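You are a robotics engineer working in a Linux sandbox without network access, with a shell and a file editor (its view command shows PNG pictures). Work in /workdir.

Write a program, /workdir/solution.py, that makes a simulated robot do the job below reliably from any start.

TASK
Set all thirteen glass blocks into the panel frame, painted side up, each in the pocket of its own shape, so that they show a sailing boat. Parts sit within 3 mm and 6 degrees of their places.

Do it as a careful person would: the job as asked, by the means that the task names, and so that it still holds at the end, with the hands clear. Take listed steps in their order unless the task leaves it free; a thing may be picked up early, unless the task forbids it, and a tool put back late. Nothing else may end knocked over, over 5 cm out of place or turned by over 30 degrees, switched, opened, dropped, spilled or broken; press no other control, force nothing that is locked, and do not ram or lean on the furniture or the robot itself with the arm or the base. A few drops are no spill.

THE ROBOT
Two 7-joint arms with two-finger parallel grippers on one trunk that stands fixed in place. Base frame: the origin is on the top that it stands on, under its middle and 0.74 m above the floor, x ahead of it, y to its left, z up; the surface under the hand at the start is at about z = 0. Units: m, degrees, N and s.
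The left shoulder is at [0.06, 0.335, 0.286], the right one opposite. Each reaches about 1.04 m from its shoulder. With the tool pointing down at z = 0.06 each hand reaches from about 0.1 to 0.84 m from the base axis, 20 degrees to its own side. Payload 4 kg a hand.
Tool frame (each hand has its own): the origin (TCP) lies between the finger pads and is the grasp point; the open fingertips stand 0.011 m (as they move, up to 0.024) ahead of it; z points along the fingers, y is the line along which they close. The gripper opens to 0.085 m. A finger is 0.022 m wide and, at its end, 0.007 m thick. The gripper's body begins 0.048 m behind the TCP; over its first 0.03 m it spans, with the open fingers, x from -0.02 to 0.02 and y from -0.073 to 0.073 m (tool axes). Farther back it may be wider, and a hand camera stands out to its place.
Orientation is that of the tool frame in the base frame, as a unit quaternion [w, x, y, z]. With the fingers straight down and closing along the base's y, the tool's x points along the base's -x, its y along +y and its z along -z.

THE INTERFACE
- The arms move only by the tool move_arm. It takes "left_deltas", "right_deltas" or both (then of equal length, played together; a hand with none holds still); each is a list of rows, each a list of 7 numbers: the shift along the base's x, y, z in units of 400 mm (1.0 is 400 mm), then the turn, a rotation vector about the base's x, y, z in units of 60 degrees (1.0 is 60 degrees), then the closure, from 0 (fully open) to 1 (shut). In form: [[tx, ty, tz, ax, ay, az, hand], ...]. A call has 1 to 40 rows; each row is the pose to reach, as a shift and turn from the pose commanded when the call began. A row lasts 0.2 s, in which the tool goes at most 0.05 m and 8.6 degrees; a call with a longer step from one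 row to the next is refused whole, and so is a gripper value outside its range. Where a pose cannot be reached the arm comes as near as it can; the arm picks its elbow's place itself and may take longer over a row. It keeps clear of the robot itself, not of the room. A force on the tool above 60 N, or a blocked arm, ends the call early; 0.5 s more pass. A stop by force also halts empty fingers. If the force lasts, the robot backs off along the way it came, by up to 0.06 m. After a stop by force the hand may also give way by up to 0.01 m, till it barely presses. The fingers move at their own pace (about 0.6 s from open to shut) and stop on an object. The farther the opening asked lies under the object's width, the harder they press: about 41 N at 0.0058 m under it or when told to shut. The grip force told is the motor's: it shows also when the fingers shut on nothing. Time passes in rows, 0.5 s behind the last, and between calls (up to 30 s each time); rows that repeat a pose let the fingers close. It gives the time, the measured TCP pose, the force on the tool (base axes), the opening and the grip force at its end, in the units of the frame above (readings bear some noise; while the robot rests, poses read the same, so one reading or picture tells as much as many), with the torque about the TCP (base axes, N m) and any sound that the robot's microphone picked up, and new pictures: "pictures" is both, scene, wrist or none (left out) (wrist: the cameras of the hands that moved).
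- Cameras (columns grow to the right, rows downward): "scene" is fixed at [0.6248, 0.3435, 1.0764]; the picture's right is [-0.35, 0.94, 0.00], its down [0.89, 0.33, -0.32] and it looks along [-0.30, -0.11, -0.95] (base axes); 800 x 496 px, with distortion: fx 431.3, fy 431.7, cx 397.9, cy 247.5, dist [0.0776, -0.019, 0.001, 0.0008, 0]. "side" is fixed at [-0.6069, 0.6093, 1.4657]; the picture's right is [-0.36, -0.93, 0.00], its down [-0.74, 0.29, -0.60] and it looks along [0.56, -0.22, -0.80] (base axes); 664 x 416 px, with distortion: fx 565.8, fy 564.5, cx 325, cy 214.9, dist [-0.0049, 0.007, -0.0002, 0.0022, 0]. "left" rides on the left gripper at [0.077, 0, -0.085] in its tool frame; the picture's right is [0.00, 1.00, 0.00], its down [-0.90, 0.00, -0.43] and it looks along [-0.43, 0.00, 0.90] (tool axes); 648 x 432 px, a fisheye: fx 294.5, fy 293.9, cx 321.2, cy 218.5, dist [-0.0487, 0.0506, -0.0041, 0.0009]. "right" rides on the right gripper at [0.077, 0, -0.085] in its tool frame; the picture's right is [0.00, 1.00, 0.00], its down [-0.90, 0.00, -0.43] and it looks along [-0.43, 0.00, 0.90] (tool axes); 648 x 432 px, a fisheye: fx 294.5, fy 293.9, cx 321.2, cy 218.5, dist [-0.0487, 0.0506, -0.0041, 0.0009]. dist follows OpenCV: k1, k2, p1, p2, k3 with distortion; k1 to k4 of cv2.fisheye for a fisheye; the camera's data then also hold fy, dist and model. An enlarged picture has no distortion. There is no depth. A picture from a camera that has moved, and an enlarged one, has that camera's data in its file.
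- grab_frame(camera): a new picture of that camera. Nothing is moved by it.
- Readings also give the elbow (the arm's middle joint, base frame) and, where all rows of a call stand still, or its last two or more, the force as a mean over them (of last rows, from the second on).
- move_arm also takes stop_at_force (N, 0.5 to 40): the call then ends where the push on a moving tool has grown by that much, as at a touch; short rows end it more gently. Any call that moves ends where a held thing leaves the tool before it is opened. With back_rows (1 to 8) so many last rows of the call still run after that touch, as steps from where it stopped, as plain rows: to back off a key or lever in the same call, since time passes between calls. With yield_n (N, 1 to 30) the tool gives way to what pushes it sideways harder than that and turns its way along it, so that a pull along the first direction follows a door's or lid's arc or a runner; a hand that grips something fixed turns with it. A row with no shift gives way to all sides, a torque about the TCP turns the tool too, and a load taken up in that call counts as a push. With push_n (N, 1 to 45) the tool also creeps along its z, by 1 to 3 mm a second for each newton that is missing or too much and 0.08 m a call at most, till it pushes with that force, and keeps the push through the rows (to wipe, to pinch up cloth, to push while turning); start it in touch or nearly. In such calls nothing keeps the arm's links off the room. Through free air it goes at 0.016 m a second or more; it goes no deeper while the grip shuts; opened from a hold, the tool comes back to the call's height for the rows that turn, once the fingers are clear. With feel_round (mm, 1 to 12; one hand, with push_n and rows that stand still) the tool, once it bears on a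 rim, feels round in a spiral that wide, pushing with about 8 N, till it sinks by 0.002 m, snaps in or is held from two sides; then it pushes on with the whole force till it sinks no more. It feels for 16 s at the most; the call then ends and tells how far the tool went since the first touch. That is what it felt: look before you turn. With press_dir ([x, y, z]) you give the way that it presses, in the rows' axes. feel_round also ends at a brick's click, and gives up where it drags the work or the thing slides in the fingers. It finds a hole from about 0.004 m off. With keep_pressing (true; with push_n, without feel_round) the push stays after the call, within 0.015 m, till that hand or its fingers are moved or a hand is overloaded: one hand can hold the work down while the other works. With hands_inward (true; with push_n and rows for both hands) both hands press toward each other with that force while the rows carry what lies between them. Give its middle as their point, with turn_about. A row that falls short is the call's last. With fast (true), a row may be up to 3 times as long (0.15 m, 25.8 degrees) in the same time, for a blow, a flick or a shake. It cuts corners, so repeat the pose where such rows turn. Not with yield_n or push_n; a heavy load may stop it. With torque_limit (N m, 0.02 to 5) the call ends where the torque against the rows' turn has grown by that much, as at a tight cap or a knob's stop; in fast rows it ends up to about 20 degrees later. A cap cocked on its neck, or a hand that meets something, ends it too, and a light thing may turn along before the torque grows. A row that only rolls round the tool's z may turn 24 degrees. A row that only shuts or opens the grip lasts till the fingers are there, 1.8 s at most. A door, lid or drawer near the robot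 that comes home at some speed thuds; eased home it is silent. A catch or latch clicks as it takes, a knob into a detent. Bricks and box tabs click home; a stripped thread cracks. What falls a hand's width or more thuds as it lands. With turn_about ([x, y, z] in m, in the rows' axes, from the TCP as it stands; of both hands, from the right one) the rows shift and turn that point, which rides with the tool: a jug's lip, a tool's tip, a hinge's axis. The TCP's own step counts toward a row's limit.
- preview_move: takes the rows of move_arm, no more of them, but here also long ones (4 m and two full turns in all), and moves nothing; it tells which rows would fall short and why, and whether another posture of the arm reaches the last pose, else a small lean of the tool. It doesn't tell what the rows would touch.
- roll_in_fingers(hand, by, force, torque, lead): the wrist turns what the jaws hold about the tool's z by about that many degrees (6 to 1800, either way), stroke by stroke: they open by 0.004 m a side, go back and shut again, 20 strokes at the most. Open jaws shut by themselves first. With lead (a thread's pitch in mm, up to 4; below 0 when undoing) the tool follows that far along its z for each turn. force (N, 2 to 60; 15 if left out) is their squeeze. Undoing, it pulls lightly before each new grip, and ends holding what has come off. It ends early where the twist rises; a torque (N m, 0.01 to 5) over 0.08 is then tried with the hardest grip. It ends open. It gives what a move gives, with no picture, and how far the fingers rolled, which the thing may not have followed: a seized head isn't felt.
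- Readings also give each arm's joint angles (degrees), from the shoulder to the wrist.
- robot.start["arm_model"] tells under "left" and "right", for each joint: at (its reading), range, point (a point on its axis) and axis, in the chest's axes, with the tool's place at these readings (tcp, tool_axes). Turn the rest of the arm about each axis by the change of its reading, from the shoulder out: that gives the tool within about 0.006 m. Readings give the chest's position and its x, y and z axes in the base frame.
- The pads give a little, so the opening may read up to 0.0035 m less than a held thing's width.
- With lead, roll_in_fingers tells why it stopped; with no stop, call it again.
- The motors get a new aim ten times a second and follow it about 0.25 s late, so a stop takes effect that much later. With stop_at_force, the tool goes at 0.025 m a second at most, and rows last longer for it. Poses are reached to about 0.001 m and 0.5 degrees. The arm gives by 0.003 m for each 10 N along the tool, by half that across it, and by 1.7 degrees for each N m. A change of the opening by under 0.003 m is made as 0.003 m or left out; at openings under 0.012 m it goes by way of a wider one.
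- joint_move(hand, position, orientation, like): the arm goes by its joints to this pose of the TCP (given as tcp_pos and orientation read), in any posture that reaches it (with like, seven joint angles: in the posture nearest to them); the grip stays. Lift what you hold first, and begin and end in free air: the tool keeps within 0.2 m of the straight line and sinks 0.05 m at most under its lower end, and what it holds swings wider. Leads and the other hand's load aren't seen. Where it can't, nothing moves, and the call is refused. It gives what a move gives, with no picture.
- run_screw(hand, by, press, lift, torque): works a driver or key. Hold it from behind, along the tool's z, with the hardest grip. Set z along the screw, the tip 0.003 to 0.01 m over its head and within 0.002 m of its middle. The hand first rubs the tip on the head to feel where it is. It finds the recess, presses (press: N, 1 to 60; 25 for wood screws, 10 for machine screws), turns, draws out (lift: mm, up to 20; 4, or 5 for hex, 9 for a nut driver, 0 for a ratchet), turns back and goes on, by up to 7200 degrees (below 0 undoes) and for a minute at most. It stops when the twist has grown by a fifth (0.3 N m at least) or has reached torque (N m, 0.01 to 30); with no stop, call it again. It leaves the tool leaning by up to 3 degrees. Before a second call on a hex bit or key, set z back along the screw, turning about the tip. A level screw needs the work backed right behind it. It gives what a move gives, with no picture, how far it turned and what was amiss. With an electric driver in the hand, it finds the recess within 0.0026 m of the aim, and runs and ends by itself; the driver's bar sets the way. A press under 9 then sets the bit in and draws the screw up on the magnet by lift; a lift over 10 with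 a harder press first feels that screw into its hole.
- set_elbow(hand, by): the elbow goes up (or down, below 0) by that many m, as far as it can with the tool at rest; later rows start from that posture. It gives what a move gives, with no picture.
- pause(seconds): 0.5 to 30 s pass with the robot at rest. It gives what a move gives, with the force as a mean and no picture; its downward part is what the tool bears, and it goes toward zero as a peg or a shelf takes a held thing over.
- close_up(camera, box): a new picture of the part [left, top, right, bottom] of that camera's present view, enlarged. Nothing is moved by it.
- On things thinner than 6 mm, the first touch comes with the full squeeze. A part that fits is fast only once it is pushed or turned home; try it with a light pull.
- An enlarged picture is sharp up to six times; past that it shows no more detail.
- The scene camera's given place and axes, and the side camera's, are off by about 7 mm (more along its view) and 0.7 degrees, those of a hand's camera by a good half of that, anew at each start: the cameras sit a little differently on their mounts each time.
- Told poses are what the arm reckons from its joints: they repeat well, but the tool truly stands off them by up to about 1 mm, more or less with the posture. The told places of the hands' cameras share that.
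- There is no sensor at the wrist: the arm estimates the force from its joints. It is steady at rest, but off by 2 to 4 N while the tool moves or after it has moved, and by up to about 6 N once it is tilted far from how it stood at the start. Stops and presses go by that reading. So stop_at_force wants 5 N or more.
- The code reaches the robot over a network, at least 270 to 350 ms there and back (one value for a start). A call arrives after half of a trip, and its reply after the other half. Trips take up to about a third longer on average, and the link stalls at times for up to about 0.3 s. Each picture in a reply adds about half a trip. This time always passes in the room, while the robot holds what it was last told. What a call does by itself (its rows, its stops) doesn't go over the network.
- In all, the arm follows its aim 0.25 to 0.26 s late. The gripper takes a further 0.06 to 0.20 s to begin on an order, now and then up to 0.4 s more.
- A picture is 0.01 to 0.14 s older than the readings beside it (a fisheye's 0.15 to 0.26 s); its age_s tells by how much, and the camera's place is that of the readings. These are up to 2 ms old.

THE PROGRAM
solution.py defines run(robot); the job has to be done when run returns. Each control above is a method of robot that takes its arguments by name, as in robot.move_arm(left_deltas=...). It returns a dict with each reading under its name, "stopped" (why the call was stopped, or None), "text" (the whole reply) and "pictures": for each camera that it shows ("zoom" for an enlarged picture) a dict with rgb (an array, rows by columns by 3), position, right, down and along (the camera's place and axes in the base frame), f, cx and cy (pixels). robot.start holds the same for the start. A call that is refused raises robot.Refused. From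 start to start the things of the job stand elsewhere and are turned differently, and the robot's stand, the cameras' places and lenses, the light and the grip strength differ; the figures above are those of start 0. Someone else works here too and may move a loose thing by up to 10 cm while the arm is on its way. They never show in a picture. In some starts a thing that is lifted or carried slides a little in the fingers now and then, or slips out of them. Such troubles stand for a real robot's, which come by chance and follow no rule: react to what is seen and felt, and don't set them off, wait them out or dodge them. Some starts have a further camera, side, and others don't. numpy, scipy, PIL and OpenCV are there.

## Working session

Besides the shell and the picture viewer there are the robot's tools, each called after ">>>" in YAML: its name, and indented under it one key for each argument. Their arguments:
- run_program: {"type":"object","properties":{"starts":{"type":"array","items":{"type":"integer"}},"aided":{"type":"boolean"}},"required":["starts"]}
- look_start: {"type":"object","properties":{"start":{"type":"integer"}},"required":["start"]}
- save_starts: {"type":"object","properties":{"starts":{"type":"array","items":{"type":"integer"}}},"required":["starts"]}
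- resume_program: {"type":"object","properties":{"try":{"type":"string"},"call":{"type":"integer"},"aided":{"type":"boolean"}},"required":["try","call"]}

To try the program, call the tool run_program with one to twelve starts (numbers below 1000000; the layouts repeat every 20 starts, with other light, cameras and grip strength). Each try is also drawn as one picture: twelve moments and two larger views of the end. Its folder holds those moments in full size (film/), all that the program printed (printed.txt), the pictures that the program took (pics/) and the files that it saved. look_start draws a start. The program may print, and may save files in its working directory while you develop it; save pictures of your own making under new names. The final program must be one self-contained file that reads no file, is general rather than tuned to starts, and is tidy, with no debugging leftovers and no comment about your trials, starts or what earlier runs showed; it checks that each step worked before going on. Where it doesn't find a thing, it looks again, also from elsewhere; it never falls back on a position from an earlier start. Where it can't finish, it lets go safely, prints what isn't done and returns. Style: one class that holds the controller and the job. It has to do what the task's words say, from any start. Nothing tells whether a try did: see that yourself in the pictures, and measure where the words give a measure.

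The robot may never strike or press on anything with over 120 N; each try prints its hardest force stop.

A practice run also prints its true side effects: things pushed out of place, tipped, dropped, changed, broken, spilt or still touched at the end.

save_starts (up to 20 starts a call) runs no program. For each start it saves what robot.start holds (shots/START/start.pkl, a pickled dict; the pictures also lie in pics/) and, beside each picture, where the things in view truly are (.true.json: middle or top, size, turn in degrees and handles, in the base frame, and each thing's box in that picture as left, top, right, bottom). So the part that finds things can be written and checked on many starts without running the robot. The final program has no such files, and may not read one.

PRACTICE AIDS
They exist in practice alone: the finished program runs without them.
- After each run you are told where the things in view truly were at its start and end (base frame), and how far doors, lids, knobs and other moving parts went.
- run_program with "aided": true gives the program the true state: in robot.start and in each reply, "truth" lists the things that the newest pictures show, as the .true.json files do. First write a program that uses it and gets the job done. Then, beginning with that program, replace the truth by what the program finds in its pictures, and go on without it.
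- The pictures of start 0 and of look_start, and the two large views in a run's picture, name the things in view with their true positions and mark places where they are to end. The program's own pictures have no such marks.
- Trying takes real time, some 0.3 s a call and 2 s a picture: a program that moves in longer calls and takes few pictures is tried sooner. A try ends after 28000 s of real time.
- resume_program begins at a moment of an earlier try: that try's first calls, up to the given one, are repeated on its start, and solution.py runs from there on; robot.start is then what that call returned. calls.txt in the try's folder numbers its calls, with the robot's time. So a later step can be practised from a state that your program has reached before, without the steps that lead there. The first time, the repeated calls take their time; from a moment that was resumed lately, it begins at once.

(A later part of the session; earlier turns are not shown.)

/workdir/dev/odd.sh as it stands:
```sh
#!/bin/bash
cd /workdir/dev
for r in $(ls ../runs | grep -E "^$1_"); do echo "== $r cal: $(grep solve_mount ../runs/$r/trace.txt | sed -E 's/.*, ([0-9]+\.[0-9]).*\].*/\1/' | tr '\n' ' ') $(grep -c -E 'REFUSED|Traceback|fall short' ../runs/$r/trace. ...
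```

>>> run_program:
  starts: [130,131,132,133,134,135,136,137,138,139,140,141]

```text
start 130: the program ran to its end; ended at 487 s after 240 calls; force stops 0; side effects: none; picture: runs/021_start130/film.png
truly, at the start (base frame, m): panel frame middle [0.426, 0.277, 0.008], turned -129.0 degrees; blue glass block middle [0.414, -0.015, 0.011], turned -113.0 degrees; teal glass block middle [0.402, 0.48, 0.011], turned 44.0 degrees; blue glass block middle [0.315, 0.111, 0.011], turned -120.0 degrees; teal glass block middle [0.648, 0.213, 0.011], turned 4.0 degrees; red glass block middle [0.506, 0.066, 0.011], turned -150.0 degrees; green glass block middle [0.186, 0.04, 0.011], turned -39.0 degrees; blue glass block middle [0.252, 0.35, 0.011], turned 47.0 degrees; white glass block middle [0.267, -0.002, 0.011], turned -98.0 degrees; orange glass block middle [0.521, 0.601, 0.011], turned -147.0 degrees; blue glass block middle [0.115, 0.237, 0.011], turned -61.0 degrees; blue glass block middle [0.248, 0.2, 0.011], turned -136.0 degrees; cream glass block middle [0.495, 0.468, 0.011], turned -113.0 degrees; yellow glass block middle [0.741, 0.296, 0.011], turned -147.0 degrees
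truly, at the end (base frame, m): panel frame middle [0.426, 0.277, 0.008], turned -129.0 degrees; blue glass block middle [0.408, 0.378, 0.018], turned -129.0 degrees; teal glass block middle [0.367, 0.328, 0.018], turned -129.0 degrees; blue glass block middle [0.323, 0.273, 0.018], turned -129.0 degrees; teal glass block middle [0.447, 0.357, 0.018], turned -129.0 degrees; red glass block middle [0.402, 0.3, 0.018], turned -128.0 degrees; green glass block middle [0.356, 0.242, 0.018], turned -129.0 degrees; blue glass block middle [0.487, 0.324, 0.018], turned -128.0 degrees; white glass block middle [0.458, 0.289, 0.018], turned -129.0 degrees; orange glass block middle [0.42, 0.241, 0.018], turned -128.0 degrees; blue glass block middle [0.394, 0.206, 0.018], turned -128.0 degrees; blue glass block middle [0.525, 0.283, 0.018], turned -129.0 degrees; cream glass block middle [0.493, 0.244, 0.018], turned -129.0 degrees; yellow glass block middle [0.447, 0.186, 0.018], turned -129.0 degrees
All thirteen blocks sit in their pockets.
calls 240 views 59 robot time 487 real 594 cpu 16

start 131: the program ran to its end; ended at 573 s after 274 calls; force stops 0; side effects: none; picture: runs/021_start131/film.png
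truly, at the start (base frame, m): panel frame middle [0.31, -0.03, 0.008], turned -90.0 degrees; blue glass block middle [0.523, -0.365, 0.011], turned 146.0 degrees; teal glass block middle [0.453, 0.231, 0.011], turned 134.0 degrees; blue glass block middle [0.343, -0.22, 0.011], turned -56.0 degrees; teal glass block middle [0.575, 0.102, 0.011], turned -121.0 degrees; red glass block middle [0.316, 0.412, 0.011], turned 141.0 degrees; green glass block middle [0.132, -0.068, 0.011], turned 41.0 degrees; blue glass block middle [0.047, 0.236, 0.011], turned -106.0 degrees; white glass block middle [0.421, -0.216, 0.011], turned 67.0 degrees; orange glass block middle [0.129, 0.061, 0.011], turned -18.0 degrees; blue glass block middle [0.027, -0.244, 0.011], turned 3.0 degrees; blue glass block middle [0.522, 0.003, 0.011], turned -45.0 degrees; cream glass block middle [0.244, 0.243, 0.011], turned -10.0 degrees; yellow glass block middle [0.297, 0.152, 0.011], turned 42.0 degrees
truly, at the end (base frame, m): panel frame middle [0.31, -0.03, 0.008], turned -90.0 degrees; blue glass block middle [0.232, 0.039, 0.018], turned -90.0 degrees; teal glass block middle [0.232, -0.028, 0.018], turned -90.0 degrees; blue glass block middle [0.232, -0.097, 0.018], turned -90.0 degrees; teal glass block middle [0.276, 0.046, 0.018], turned -90.0 degrees; red glass block middle [0.276, -0.027, 0.018], turned -90.0 degrees; green glass block middle [0.277, -0.101, 0.018], turned -90.0 degrees; blue glass block middle [0.327, 0.046, 0.018], turned -90.0 degrees; white glass block middle [0.328, -0.001, 0.018], turned -90.0 degrees; orange glass block middle [0.328, -0.061, 0.018], turned -90.0 degrees; blue glass block middle [0.327, -0.106, 0.018], turned -90.0 degrees;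 blue glass block middle [0.383, 0.037, 0.018], turned -90.0 degrees; cream glass block middle [0.383, -0.013, 0.018], turned -90.0 degrees; yellow glass block middle [0.384, -0.087, 0.018], turned 90.0 degrees
All thirteen blocks sit in their pockets.
calls 274 views 64 robot time 573 real 693 cpu 24

start 132: the program ran to its end; ended at 501 s after 238 calls; force stops 0; side effects: none; picture: runs/021_start132/film.png
truly, at the start (base frame, m): panel frame middle [0.382, 0.287, 0.008], turned -138.0 degrees; blue glass block middle [0.363, -0.121, 0.011], turned -109.0 degrees; teal glass block middle [0.471, 0.445, 0.011], turned 132.0 degrees; blue glass block middle [0.105, 0.228, 0.011], turned -135.0 degrees; teal glass block middle [0.652, 0.472, 0.011], turned -39.0 degrees; red glass block middle [0.681, 0.254, 0.011], turned 63.0 degrees; green glass block middle [0.195, 0.036, 0.011], turned -67.0 degrees; blue glass block middle [0.592, 0.187, 0.011], turned 164.0 degrees; white glass block middle [0.465, 0.045, 0.011], turned -102.0 degrees; orange glass block middle [0.49, 0.534, 0.011], turned 44.0 degrees; blue glass block middle [0.495, 0.128, 0.011], turned 144.0 degrees; blue glass block middle [0.216, 0.133, 0.011], turned -85.0 degrees; cream glass block middle [0.573, 0.379, 0.011], turned 106.0 degrees; yellow glass block middle [0.731, 0.542, 0.011], turned 4.0 degrees
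truly, at the end (base frame, m): panel frame middle [0.382, 0.287, 0.008], turned -138.0 degrees; blue glass block middle [0.381, 0.391, 0.018], turned -138.0 degrees; teal glass block middle [0.331, 0.347, 0.018], turned -138.0 degrees; blue glass block middle [0.28, 0.3, 0.018], turned -139.0 degrees; teal glass block middle [0.415, 0.363, 0.018], turned -137.0 degrees; red glass block middle [0.361, 0.314, 0.018], turned -138.0 degrees; green glass block middle [0.306, 0.265, 0.018], turned -139.0 degrees; blue glass block middle [0.45, 0.325, 0.018], turned -138.0 degrees; white glass block middle [0.416, 0.294, 0.018], turned -138.0 degrees; orange glass block middle [0.37, 0.252, 0.018], turned -138.0 degrees; blue glass block middle [0.337, 0.223, 0.018], turned -138.0 degrees; blue glass block middle [0.48, 0.278, 0.018], turned -138.0 degrees; cream glass block middle [0.443, 0.243, 0.018], turned -138.0 degrees; yellow glass block middle [0.388, 0.194, 0.018], turned 42.0 degrees
All thirteen blocks sit in their pockets.
calls 238 views 58 robot time 501 real 564 cpu 16

start 133: the program ran to its end; ended at 444 s after 220 calls; force stops 0; side effects: none; picture: runs/021_start133/film.png
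truly, at the start (base frame, m): panel frame middle [0.35, 0.096, 0.008], turned -136.0 degrees; blue glass block middle [0.085, -0.083, 0.011], turned -49.0 degrees; teal glass block middle [0.158, 0.17, 0.011], turned 106.0 degrees; blue glass block middle [0.137, 0.058, 0.011], turned -176.0 degrees; teal glass block middle [0.688, 0.053, 0.011], turned 180.0 degrees; red glass block middle [0.705, 0.255, 0.011], turned 147.0 degrees; green glass block middle [0.288, -0.265, 0.011], turned 165.0 degrees; blue glass block middle [0.491, 0.374, 0.011], turned -56.0 degrees; white glass block middle [0.312, -0.125, 0.011], turned -157.0 degrees; orange glass block middle [0.545, 0.054, 0.011], turned 151.0 degrees; blue glass block middle [0.203, -0.058, 0.011], turned -39.0 degrees; blue glass block middle [0.369, -0.21, 0.011], turned 48.0 degrees; cream glass block middle [0.541, 0.213, 0.011], turned -71.0 degrees; yellow glass block middle [0.363, 0.432, 0.011], turned -115.0 degrees
truly, at the end (base frame, m): panel frame middle [0.35, 0.096, 0.008], turned -136.0 degrees; blue glass block middle [0.346, 0.2, 0.018], turned -136.0 degrees; teal glass block middle [0.298, 0.154, 0.018], turned -136.0 degrees; blue glass block middle [0.247, 0.106, 0.018], turned -136.0 degrees; teal glass block middle [0.382, 0.173, 0.018], turned -136.0 degrees; red glass block middle [0.328, 0.122, 0.018], turned -136.0 degrees; green glass block middle [0.275, 0.071, 0.018], turned -136.0 degrees; blue glass block middle [0.417, 0.135, 0.018], turned -137.0 degrees; white glass block middle [0.384, 0.103, 0.018], turned -136.0 degrees; orange glass block middle [0.339, 0.062, 0.018], turned -136.0 degrees; blue glass block middle [0.308, 0.031, 0.018], turned -136.0 degrees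; blue glass block middle [0.449, 0.089, 0.018], turned -136.0 degrees; cream glass block middle [0.412, 0.054, 0.018], turned -137.0 degrees; yellow glass block middle [0.359, 0.004, 0.018], turned -136.0 degrees
All thirteen blocks sit in their pockets.
calls 220 views 56 robot time 444 real 547 cpu 12

start 134: the program ran to its end; ended at 539 s after 248 calls; force stops 0; side effects: none; picture: runs/021_start134/film.png
truly, at the start (base frame, m): panel frame middle [0.432, 0.446, 0.008], turned 55.0 degrees; blue glass block middle [0.573, 0.118, 0.011], turned 116.0 degrees; teal glass block middle [0.731, 0.374, 0.011], turned 99.0 degrees; blue glass block middle [0.377, 0.068, 0.011], turned 133.0 degrees; teal glass block middle [0.583, 0.285, 0.011], turned -83.0 degrees; red glass block middle [0.512, 0.22, 0.011], turned 93.0 degrees; green glass block middle [0.424, 0.136, 0.011], turned -41.0 degrees; blue glass block middle [0.602, 0.527, 0.011], turned -26.0 degrees; white glass block middle [0.513, 0.076, 0.011], turned 109.0 degrees; orange glass block middle [0.676, 0.663, 0.011], turned -93.0 degrees; blue glass block middle [0.328, 0.184, 0.011], turned 59.0 degrees; blue glass block middle [0.212, 0.396, 0.011], turned -173.0 degrees; cream glass block middle [0.762, 0.278, 0.011], turned -81.0 degrees; yellow glass block middle [0.816, 0.534, 0.011], turned -154.0 degrees
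truly, at the end (base frame, m): panel frame middle [0.432, 0.446, 0.008], turned 55.0 degrees; blue glass block middle [0.457, 0.345, 0.018], turned 55.0 degrees; teal glass block middle [0.495, 0.399, 0.018], turned 55.0 degrees; blue glass block middle [0.535, 0.456, 0.018], turned 55.0 degrees; teal glass block middle [0.417, 0.364, 0.018], turned 55.0 degrees; red glass block middle [0.459, 0.425, 0.018], turned 55.0 degrees; green glass block middle [0.501, 0.485, 0.018], turned 55.0 degrees; blue glass block middle [0.374, 0.395, 0.018], turned 55.0 degrees; white glass block middle [0.401, 0.432, 0.018], turned 55.0 degrees; orange glass block middle [0.435, 0.483, 0.018], turned 55.0 degrees; blue glass block middle [0.46, 0.519, 0.018], turned 55.0 degrees; blue glass block middle [0.335, 0.433, 0.018], turned 55.0 degrees; cream glass block middle [0.363, 0.474, 0.018], turned 55.0 degrees; yellow glass block middle [0.404, 0.535, 0.018], turned -125.0 degrees
The pale blue block slipped out of the fingers.
All thirteen blocks sit in their pockets.
calls 248 views 63 robot time 538 real 645 cpu 28

start 135: the program ran to its end; ended at 499 s after 240 calls; force stops 0; side effects: none; picture: runs/021_start135/film.png
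truly, at the start (base frame, m): panel frame middle [0.413, 0.328, 0.008], turned -48.0 degrees; blue glass block middle [0.57, 0.173, 0.011], turned 28.0 degrees; teal glass block middle [0.543, 0.535, 0.011], turned 170.0 degrees; blue glass block middle [0.251, 0.194, 0.011], turned -42.0 degrees; teal glass block middle [0.598, 0.363, 0.011], turned -1.0 degrees; red glass block middle [0.784, 0.197, 0.011], turned -42.0 degrees; green glass block middle [0.425, 0.036, 0.011], turned 81.0 degrees; blue glass block middle [0.655, 0.591, 0.011], turned -145.0 degrees; white glass block middle [0.347, 0.092, 0.011], turned -75.0 degrees; orange glass block middle [0.841, 0.413, 0.011], turned -132.0 degrees; blue glass block middle [0.629, 0.284, 0.011], turned -110.0 degrees; blue glass block middle [0.476, 0.138, 0.011], turned -152.0 degrees; cream glass block middle [0.708, 0.257, 0.011], turned 64.0 degrees; yellow glass block middle [0.692, 0.492, 0.011], turned 56.0 degrees
truly, at the end (base frame, m): panel frame middle [0.413, 0.328, 0.008], turned -48.0 degrees; blue glass block middle [0.309, 0.326, 0.018], turned -48.0 degrees; teal glass block middle [0.354, 0.277, 0.018], turned -48.0 degrees; blue glass block middle [0.401, 0.226, 0.018], turned -47.0 degrees; teal glass block middle [0.337, 0.361, 0.018], turned -47.0 degrees; red glass block middle [0.387, 0.307, 0.018], turned -47.0 degrees; green glass block middle [0.436, 0.252, 0.018], turned -48.0 degrees; blue glass block middle [0.376, 0.396, 0.018], turned -48.0 degrees; white glass block middle [0.407, 0.362, 0.018], turned -48.0 degrees; orange glass block middle [0.448, 0.317, 0.018], turned -48.0 degrees; blue glass block middle [0.477, 0.284, 0.018], turned -47.0 degrees; blue glass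 block middle [0.422, 0.426, 0.018], turned -47.0 degrees; cream glass block middle [0.456, 0.388, 0.018], turned -48.0 degrees; yellow glass block middle [0.506, 0.334, 0.018], turned 133.0 degrees
The green block slipped out of the fingers.
All thirteen blocks sit in their pockets.
calls 240 views 59 robot time 499 real 584 cpu 13

start 136: the program ran to its end; ended at 521 s after 241 calls; force stops 0; side effects: none; picture: runs/021_start136/film.png
truly, at the start (base frame, m): panel frame middle [0.33, -0.061, 0.008], turned -87.0 degrees; blue glass block middle [0.534, -0.128, 0.011], turned 137.0 degrees; teal glass block middle [0.101, 0.158, 0.011], turned -86.0 degrees; blue glass block middle [0.107, -0.216, 0.011], turned -161.0 degrees; teal glass block middle [0.483, 0.12, 0.011], turned -79.0 degrees; red glass block middle [0.289, 0.239, 0.011], turned 126.0 degrees; green glass block middle [0.159, -0.141, 0.011], turned -68.0 degrees; blue glass block middle [0.221, 0.12, 0.011], turned -56.0 degrees; white glass block middle [0.233, -0.248, 0.011], turned 73.0 degrees; orange glass block middle [0.117, -0.007, 0.011], turned -21.0 degrees; blue glass block middle [0.601, -0.285, 0.011], turned -39.0 degrees; blue glass block middle [0.339, -0.234, 0.011], turned 160.0 degrees; cream glass block middle [0.412, 0.299, 0.011], turned -42.0 degrees; yellow glass block middle [0.569, 0.042, 0.011], turned -173.0 degrees
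truly, at the end (base frame, m): panel frame middle [0.33, -0.061, 0.008], turned -87.0 degrees; blue glass block middle [0.249, 0.004, 0.018], turned -87.0 degrees; teal glass block middle [0.251, -0.062, 0.018], turned -87.0 degrees; blue glass block middle [0.256, -0.132, 0.018], turned -87.0 degrees; teal glass block middle [0.292, 0.012, 0.018], turned -88.0 degrees; red glass block middle [0.296, -0.06, 0.018], turned -87.0 degrees; green glass block middle [0.3, -0.134, 0.018], turned -87.0 degrees; blue glass block middle [0.345, 0.015, 0.018], turned -88.0 degrees; white glass block middle [0.347, -0.031, 0.018], turned -87.0 degrees; orange glass block middle [0.349, -0.092, 0.018], turned -88.0 degrees; blue glass block middle [0.352, -0.135, 0.018], turned -88.0 degrees; blue glass block middle [0.4, 0.009, 0.018], turned -87.0 degrees; cream glass block middle [0.402, -0.043, 0.018], turned -87.0 degrees; yellow glass block middle [0.406, -0.115, 0.018], turned -87.0 degrees
The left sky block slipped out of the fingers.
All thirteen blocks sit in their pockets.
calls 241 views 59 robot time 521 real 596 cpu 12

start 137: the program ran to its end; ended at 512 s after 240 calls; force stops 0; side effects: none; picture: runs/021_start137/film.png
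truly, at the start (base frame, m): panel frame middle [0.31, -0.03, 0.008], turned -90.0 degrees; blue glass block middle [0.466, 0.029, 0.011], turned 156.0 degrees; teal glass block middle [0.071, 0.172, 0.011], turned -33.0 degrees; blue glass block middle [0.416, -0.29, 0.011], turned -111.0 degrees; teal glass block middle [0.607, 0.121, 0.011], turned -171.0 degrees; red glass block middle [0.361, 0.248, 0.011], turned -156.0 degrees; green glass block middle [0.105, -0.074, 0.011], turned -133.0 degrees; blue glass block middle [0.15, 0.07, 0.011], turned 147.0 degrees; white glass block middle [0.534, -0.177, 0.011], turned -25.0 degrees; orange glass block middle [0.246, 0.216, 0.011], turned -28.0 degrees; blue glass block middle [0.247, -0.22, 0.011], turned 5.0 degrees; blue glass block middle [0.504, -0.303, 0.011], turned -126.0 degrees; cream glass block middle [0.51, 0.223, 0.011], turned -30.0 degrees; yellow glass block middle [0.339, 0.168, 0.011], turned -177.0 degrees
truly, at the end (base frame, m): panel frame middle [0.31, -0.03, 0.008], turned -90.0 degrees; blue glass block middle [0.232, 0.039, 0.018], turned -90.0 degrees; teal glass block middle [0.232, -0.027, 0.018], turned -90.0 degrees; blue glass block middle [0.232, -0.097, 0.018], turned -90.0 degrees; teal glass block middle [0.276, 0.046, 0.018], turned -90.0 degrees; red glass block middle [0.276, -0.027, 0.018], turned -90.0 degrees; green glass block middle [0.275, -0.101, 0.018], turned -90.0 degrees; blue glass block middle [0.329, 0.046, 0.018], turned -90.0 degrees; white glass block middle [0.328, -0.001, 0.018], turned -90.0 degrees; orange glass block middle [0.328, -0.062, 0.018], turned -90.0 degrees; blue glass block middle [0.328, -0.105, 0.018], turned -90.0 degrees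; blue glass block middle [0.383, 0.036, 0.018], turned -90.0 degrees; cream glass block middle [0.382, -0.014, 0.018], turned -90.0 degrees; yellow glass block middle [0.383, -0.087, 0.018], turned -90.0 degrees
All thirteen blocks sit in their pockets.
calls 240 views 60 robot time 512 real 589 cpu 11

start 138: the program ran to its end; ended at 680 s after 300 calls; force stops 0; side effects: none; picture: runs/021_start138/film.png
truly, at the start (base frame, m): panel frame middle [0.31, 0.14, 0.008], turned 99.0 degrees; blue glass block middle [0.512, 0.095, 0.011], turned -64.0 degrees; teal glass block middle [0.217, 0.333, 0.011], turned -45.0 degrees; blue glass block middle [0.264, -0.141, 0.011], turned 50.0 degrees; teal glass block middle [0.477, 0.479, 0.011], turned -144.0 degrees; red glass block middle [0.525, 0.345, 0.011], turned 45.0 degrees; green glass block middle [0.195, -0.129, 0.011], turned -76.0 degrees; blue glass block middle [0.099, 0.487, 0.011], turned 41.0 degrees; white glass block middle [0.337, -0.112, 0.011], turned 86.0 degrees; orange glass block middle [0.43, 0.39, 0.011], turned 16.0 degrees; blue glass block middle [0.123, 0.022, 0.011], turned 116.0 degrees; blue glass block middle [0.442, -0.097, 0.011], turned 65.0 degrees; cream glass block middle [0.55, 0.207, 0.011], turned -171.0 degrees; yellow glass block middle [0.329, 0.506, 0.011], turned 16.0 degrees
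truly, at the end (base frame, m): panel frame middle [0.31, 0.14, 0.008], turned 99.0 degrees; blue glass block middle [0.398, 0.084, 0.018], turned 99.0 degrees; teal glass block middle [0.387, 0.149, 0.018], turned 99.0 degrees; blue glass block middle [0.377, 0.218, 0.018], turned 99.0 degrees; teal glass block middle [0.356, 0.07, 0.018], turned 99.0 degrees; red glass block middle [0.344, 0.142, 0.018], turned 99.0 degrees; green glass block middle [0.332, 0.216, 0.018], turned 99.0 degrees; blue glass block middle [0.304, 0.062, 0.018], turned 99.0 degrees; white glass block middle [0.298, 0.107, 0.018], turned 99.0 degrees; orange glass block middle [0.288, 0.168, 0.018], turned 99.0 degrees; blue glass block middle [0.281, 0.211, 0.018], turned 100.0 degrees; blue glass block middle [0.249, 0.063, 0.018], turned 99.0 degrees; cream glass block middle [0.241, 0.112, 0.018], turned 99.0 degrees; yellow glass block middle [0.228, 0.184, 0.018], turned -81.0 degrees
All thirteen blocks sit in their pockets.
calls 300 views 71 robot time 680 real 779 cpu 27

start 139: the program ran to its end; ended at 504 s after 230 calls; force stops 0; side effects: none; picture: runs/021_start139/film.png
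truly, at the start (base frame, m): panel frame middle [0.433, 0.205, 0.008], turned -134.0 degrees; blue glass block middle [0.486, -0.005, 0.011], turned -30.0 degrees; teal glass block middle [0.32, 0.336, 0.011], turned -176.0 degrees; blue glass block middle [0.128, 0.148, 0.011], turned -59.0 degrees; teal glass block middle [0.72, 0.306, 0.011], turned -150.0 degrees; red glass block middle [0.81, 0.258, 0.011], turned 69.0 degrees; green glass block middle [0.387, -0.147, 0.011], turned -135.0 degrees; blue glass block middle [0.653, 0.496, 0.011], turned -47.0 degrees; white glass block middle [0.269, -0.064, 0.011], turned 144.0 degrees; orange glass block middle [0.356, 0.54, 0.011], turned -115.0 degrees; blue glass block middle [0.408, 0.417, 0.011], turned 170.0 degrees; blue glass block middle [0.334, 0.002, 0.011], turned 42.0 degrees; cream glass block middle [0.617, 0.174, 0.011], turned -23.0 degrees; yellow glass block middle [0.578, 0.403, 0.011], turned 116.0 degrees
truly, at the end (base frame, m): panel frame middle [0.433, 0.205, 0.008], turned -134.0 degrees; blue glass block middle [0.425, 0.308, 0.018], turned -134.0 degrees; teal glass block middle [0.379, 0.261, 0.018], turned -134.0 degrees; blue glass block middle [0.33, 0.211, 0.018], turned -134.0 degrees; teal glass block middle [0.461, 0.282, 0.018], turned -134.0 degrees; red glass block middle [0.411, 0.23, 0.018], turned -134.0 degrees; green glass block middle [0.359, 0.178, 0.018], turned -134.0 degrees; blue glass block middle [0.499, 0.247, 0.018], turned -134.0 degrees; white glass block middle [0.467, 0.214, 0.018], turned -135.0 degrees; orange glass block middle [0.424, 0.169, 0.018], turned -134.0 degrees; blue glass block middle [0.394, 0.138, 0.018], turned -134.0 degrees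; blue glass block middle [0.532, 0.202, 0.018], turned -134.0 degrees; cream glass block middle [0.497, 0.165, 0.018], turned -134.0 degrees; yellow glass block middle [0.446, 0.113, 0.018], turned 46.0 degrees
All thirteen blocks sit in their pockets.
calls 230 views 57 robot time 504 real 606 cpu 27

start 140: the program ran to its end; ended at 458 s after 230 calls; force stops 0; side effects: none; picture: runs/021_start140/film.png
truly, at the start (base frame, m): panel frame middle [0.417, 0.171, 0.008], turned -134.0 degrees; blue glass block middle [0.477, -0.067, 0.011], turned 86.0 degrees; teal glass block middle [0.352, 0.38, 0.011], turned 7.0 degrees; blue glass block middle [0.268, 0.073, 0.011], turned 65.0 degrees; teal glass block middle [0.546, 0.482, 0.011], turned -129.0 degrees; red glass block middle [0.67, 0.065, 0.011], turned -114.0 degrees; green glass block middle [0.146, 0.202, 0.011], turned 149.0 degrees; blue glass block middle [0.553, 0.035, 0.011], turned -4.0 degrees; white glass block middle [0.35, -0.163, 0.011], turned -129.0 degrees; orange glass block middle [0.508, 0.59, 0.011], turned -12.0 degrees; blue glass block middle [0.373, -0.021, 0.011], turned 70.0 degrees; blue glass block middle [0.161, -0.008, 0.011], turned 154.0 degrees; cream glass block middle [0.743, 0.275, 0.011], turned -58.0 degrees; yellow glass block middle [0.562, 0.35, 0.011], turned 105.0 degrees
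truly, at the end (base frame, m): panel frame middle [0.417, 0.171, 0.008], turned -134.0 degrees; blue glass block middle [0.409, 0.275, 0.018], turned -134.0 degrees; teal glass block middle [0.363, 0.228, 0.018], turned -134.0 degrees; blue glass block middle [0.314, 0.178, 0.018], turned -134.0 degrees; teal glass block middle [0.445, 0.25, 0.018], turned -134.0 degrees; red glass block middle [0.394, 0.197, 0.018], turned -134.0 degrees; green glass block middle [0.343, 0.144, 0.018], turned -133.0 degrees; blue glass block middle [0.483, 0.212, 0.018], turned -134.0 degrees; white glass block middle [0.451, 0.18, 0.018], turned -134.0 degrees; orange glass block middle [0.407, 0.136, 0.018], turned -134.0 degrees; blue glass block middle [0.377, 0.105, 0.018], turned -134.0 degrees; blue glass block middle [0.516, 0.168, 0.018], turned -134.0 degrees; cream glass block middle [0.48, 0.132, 0.018], turned -134.0 degrees; yellow glass block middle [0.43, 0.08, 0.018], turned 45.0 degrees
All thirteen blocks sit in their pockets.
calls 230 views 58 robot time 458 real 554 cpu 13

start 141: the program ran to its end; ended at 579 s after 260 calls; force stops 0; side effects: none; picture: runs/021_start141/film.png
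truly, at the start (base frame, m): panel frame middle [0.31, 0.07, 0.008], turned -90.0 degrees; blue glass block middle [0.496, -0.017, 0.011], turned -73.0 degrees; teal glass block middle [0.374, 0.426, 0.011], turned 84.0 degrees; blue glass block middle [0.195, -0.121, 0.011], turned 8.0 degrees; teal glass block middle [0.178, 0.471, 0.011], turned 171.0 degrees; red glass block middle [0.511, 0.202, 0.011], turned 172.0 degrees; green glass block middle [0.298, -0.16, 0.011], turned -40.0 degrees; blue glass block middle [0.447, 0.324, 0.011], turned -155.0 degrees; white glass block middle [0.504, -0.093, 0.011], turned 1.0 degrees; orange glass block middle [0.083, 0.105, 0.011], turned -10.0 degrees; blue glass block middle [0.069, -0.115, 0.011], turned -125.0 degrees; blue glass block middle [0.333, -0.281, 0.011], turned -89.0 degrees; cream glass block middle [0.345, 0.283, 0.011], turned -59.0 degrees; yellow glass block middle [0.513, 0.104, 0.011], turned 33.0 degrees
truly, at the end (base frame, m): panel frame middle [0.31, 0.07, 0.008], turned -90.0 degrees; blue glass block middle [0.232, 0.139, 0.018], turned -90.0 degrees; teal glass block middle [0.232, 0.072, 0.018], turned -90.0 degrees; blue glass block middle [0.232, 0.002, 0.018], turned -90.0 degrees; teal glass block middle [0.277, 0.146, 0.018], turned -90.0 degrees; red glass block middle [0.275, 0.073, 0.018], turned -90.0 degrees; green glass block middle [0.277, -0.002, 0.018], turned -90.0 degrees; blue glass block middle [0.328, 0.145, 0.018], turned -90.0 degrees; white glass block middle [0.327, 0.1, 0.018], turned -90.0 degrees; orange glass block middle [0.328, 0.038, 0.018], turned -90.0 degrees; blue glass block middle [0.328, -0.005, 0.018], turned -90.0 degrees; blue glass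 block middle [0.384, 0.137, 0.018], turned -90.0 degrees; cream glass block middle [0.383, 0.086, 0.018], turned -89.0 degrees; yellow glass block middle [0.383, 0.014, 0.018], turned 90.0 degrees
The white block slipped out of the fingers.
The pale blue block slipped out of the fingers.
All thirteen blocks sit in their pockets.
calls 260 views 64 robot time 578 real 741 cpu 31
```

```bash
cd /workdir/dev; ./odd.sh 021
```

```text
== 021_start130 cal: 0.5 1.3  
108 T right sky r[0,180,-16,0] g031 c1.93  flat again@30 SEATED 
184 T red l[0,180,0,0] g034 c0.43  flat !take flat 
 check_panel look(yellow) SEATED 
== 021_start131 cal: 0.9 0.4  
223 T green l[0,180,-8,0] g022 c1.84  flat !take flat 
 check_panel look(navy) SEATED 
== 021_start132 cal: 0.6 0.7  
107 T right sky r[0,0,0,0] g050 c0.38  flat !take flat 
 check_panel look(navy) SEATED 
== 021_start133 cal: 0.5 0.3  
 check_panel look(blue) SEATED 
== 021_start134 cal: 0.4 1.0  
15 T navy l[0,0,0,0] g051 c0.30  flat again@12 SEATED 
118 T pale blue r[0,0,0,-10] g040 c5.04 RELAY t0.0 flat STOP@129 flat 
132 T pale blue l[0,0,8,0] g029 c1.24  flat SLIP look(pale blue) flat 
161 T cream l[0,180,0,0] g027 c1.08  flat again@42 SEATED 
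 check_panel look(navy) SEATED 
== 021_start135 cal: 1.4 0.6  
193 T green l[0,180,0,0] g051 c0.61  flat SLIP look(green) flat 
 check_panel look(navy) SEATED 
== 021_start136 cal: 0.9 1.4  
60 T left sky r[0,0,0,0] g050 c0.26  flat SLIP look(left sky) flat 
 check_panel look(pale blue) SEATED 
== 021_start137 cal: 1.1 0.4  
 check_panel look(navy) SEATED look(teal) SEATED look(blue) SEATED 
== 021_start138 cal: 0.8 0.9  
158 T cream r[0,0,8,0] g053 c0.89  flat again@38 !insert flat 
174 T cream r[0,180,-8,0] g053 c1.02  flat again@42 !insert flat 
189 T cream r[0,0,16,0] g051 c1.17  flat again@46 !insert flat 
204 T cream r[0,0,8,0] g053 c1.34  flat !insert flat 
== 021_start139 cal: 1.7 1.0  
51 T blue r[0,180,0,0] g046 c0.34  !stand_back !travel 
51 T blue r[0,0,0,0] g052 c0.35  !stand_back !travel 
51 T blue r[0,0,8,0] g044 c0.69  !stand_back !travel 
51 T blue r[0,180,8,0] g035 c0.73  flat 
55 T blue r[0,0,0,0] g048 c0.77  !stand_back !travel 
== 021_start140 cal: 0.7 0.4  
 check_panel look(navy) SEATED look(teal) SEATED 
== 021_start141 cal: 0.6 0.9  
76 T white l[0,180,0,0] g040 c0.36  flat SLIP look(white) flat 
106 T orange r[0,0,24,0] g021 c2.18  flat STOP@116 FEEL SEATED 
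139 T pale blue l[0,180,0,0] g045 c0.38  flat STOP@149 !lower !insert look(pale blue) tumbled@38 SEATED 
 search aqua 
219 T aqua l[0,0,40,0] g026 c5.47 RELAY t0.0 flat 
224 T aqua l[0,180,30,0] g023 c4.96 RELAY t0.0 flat STOP@232 flat 
```

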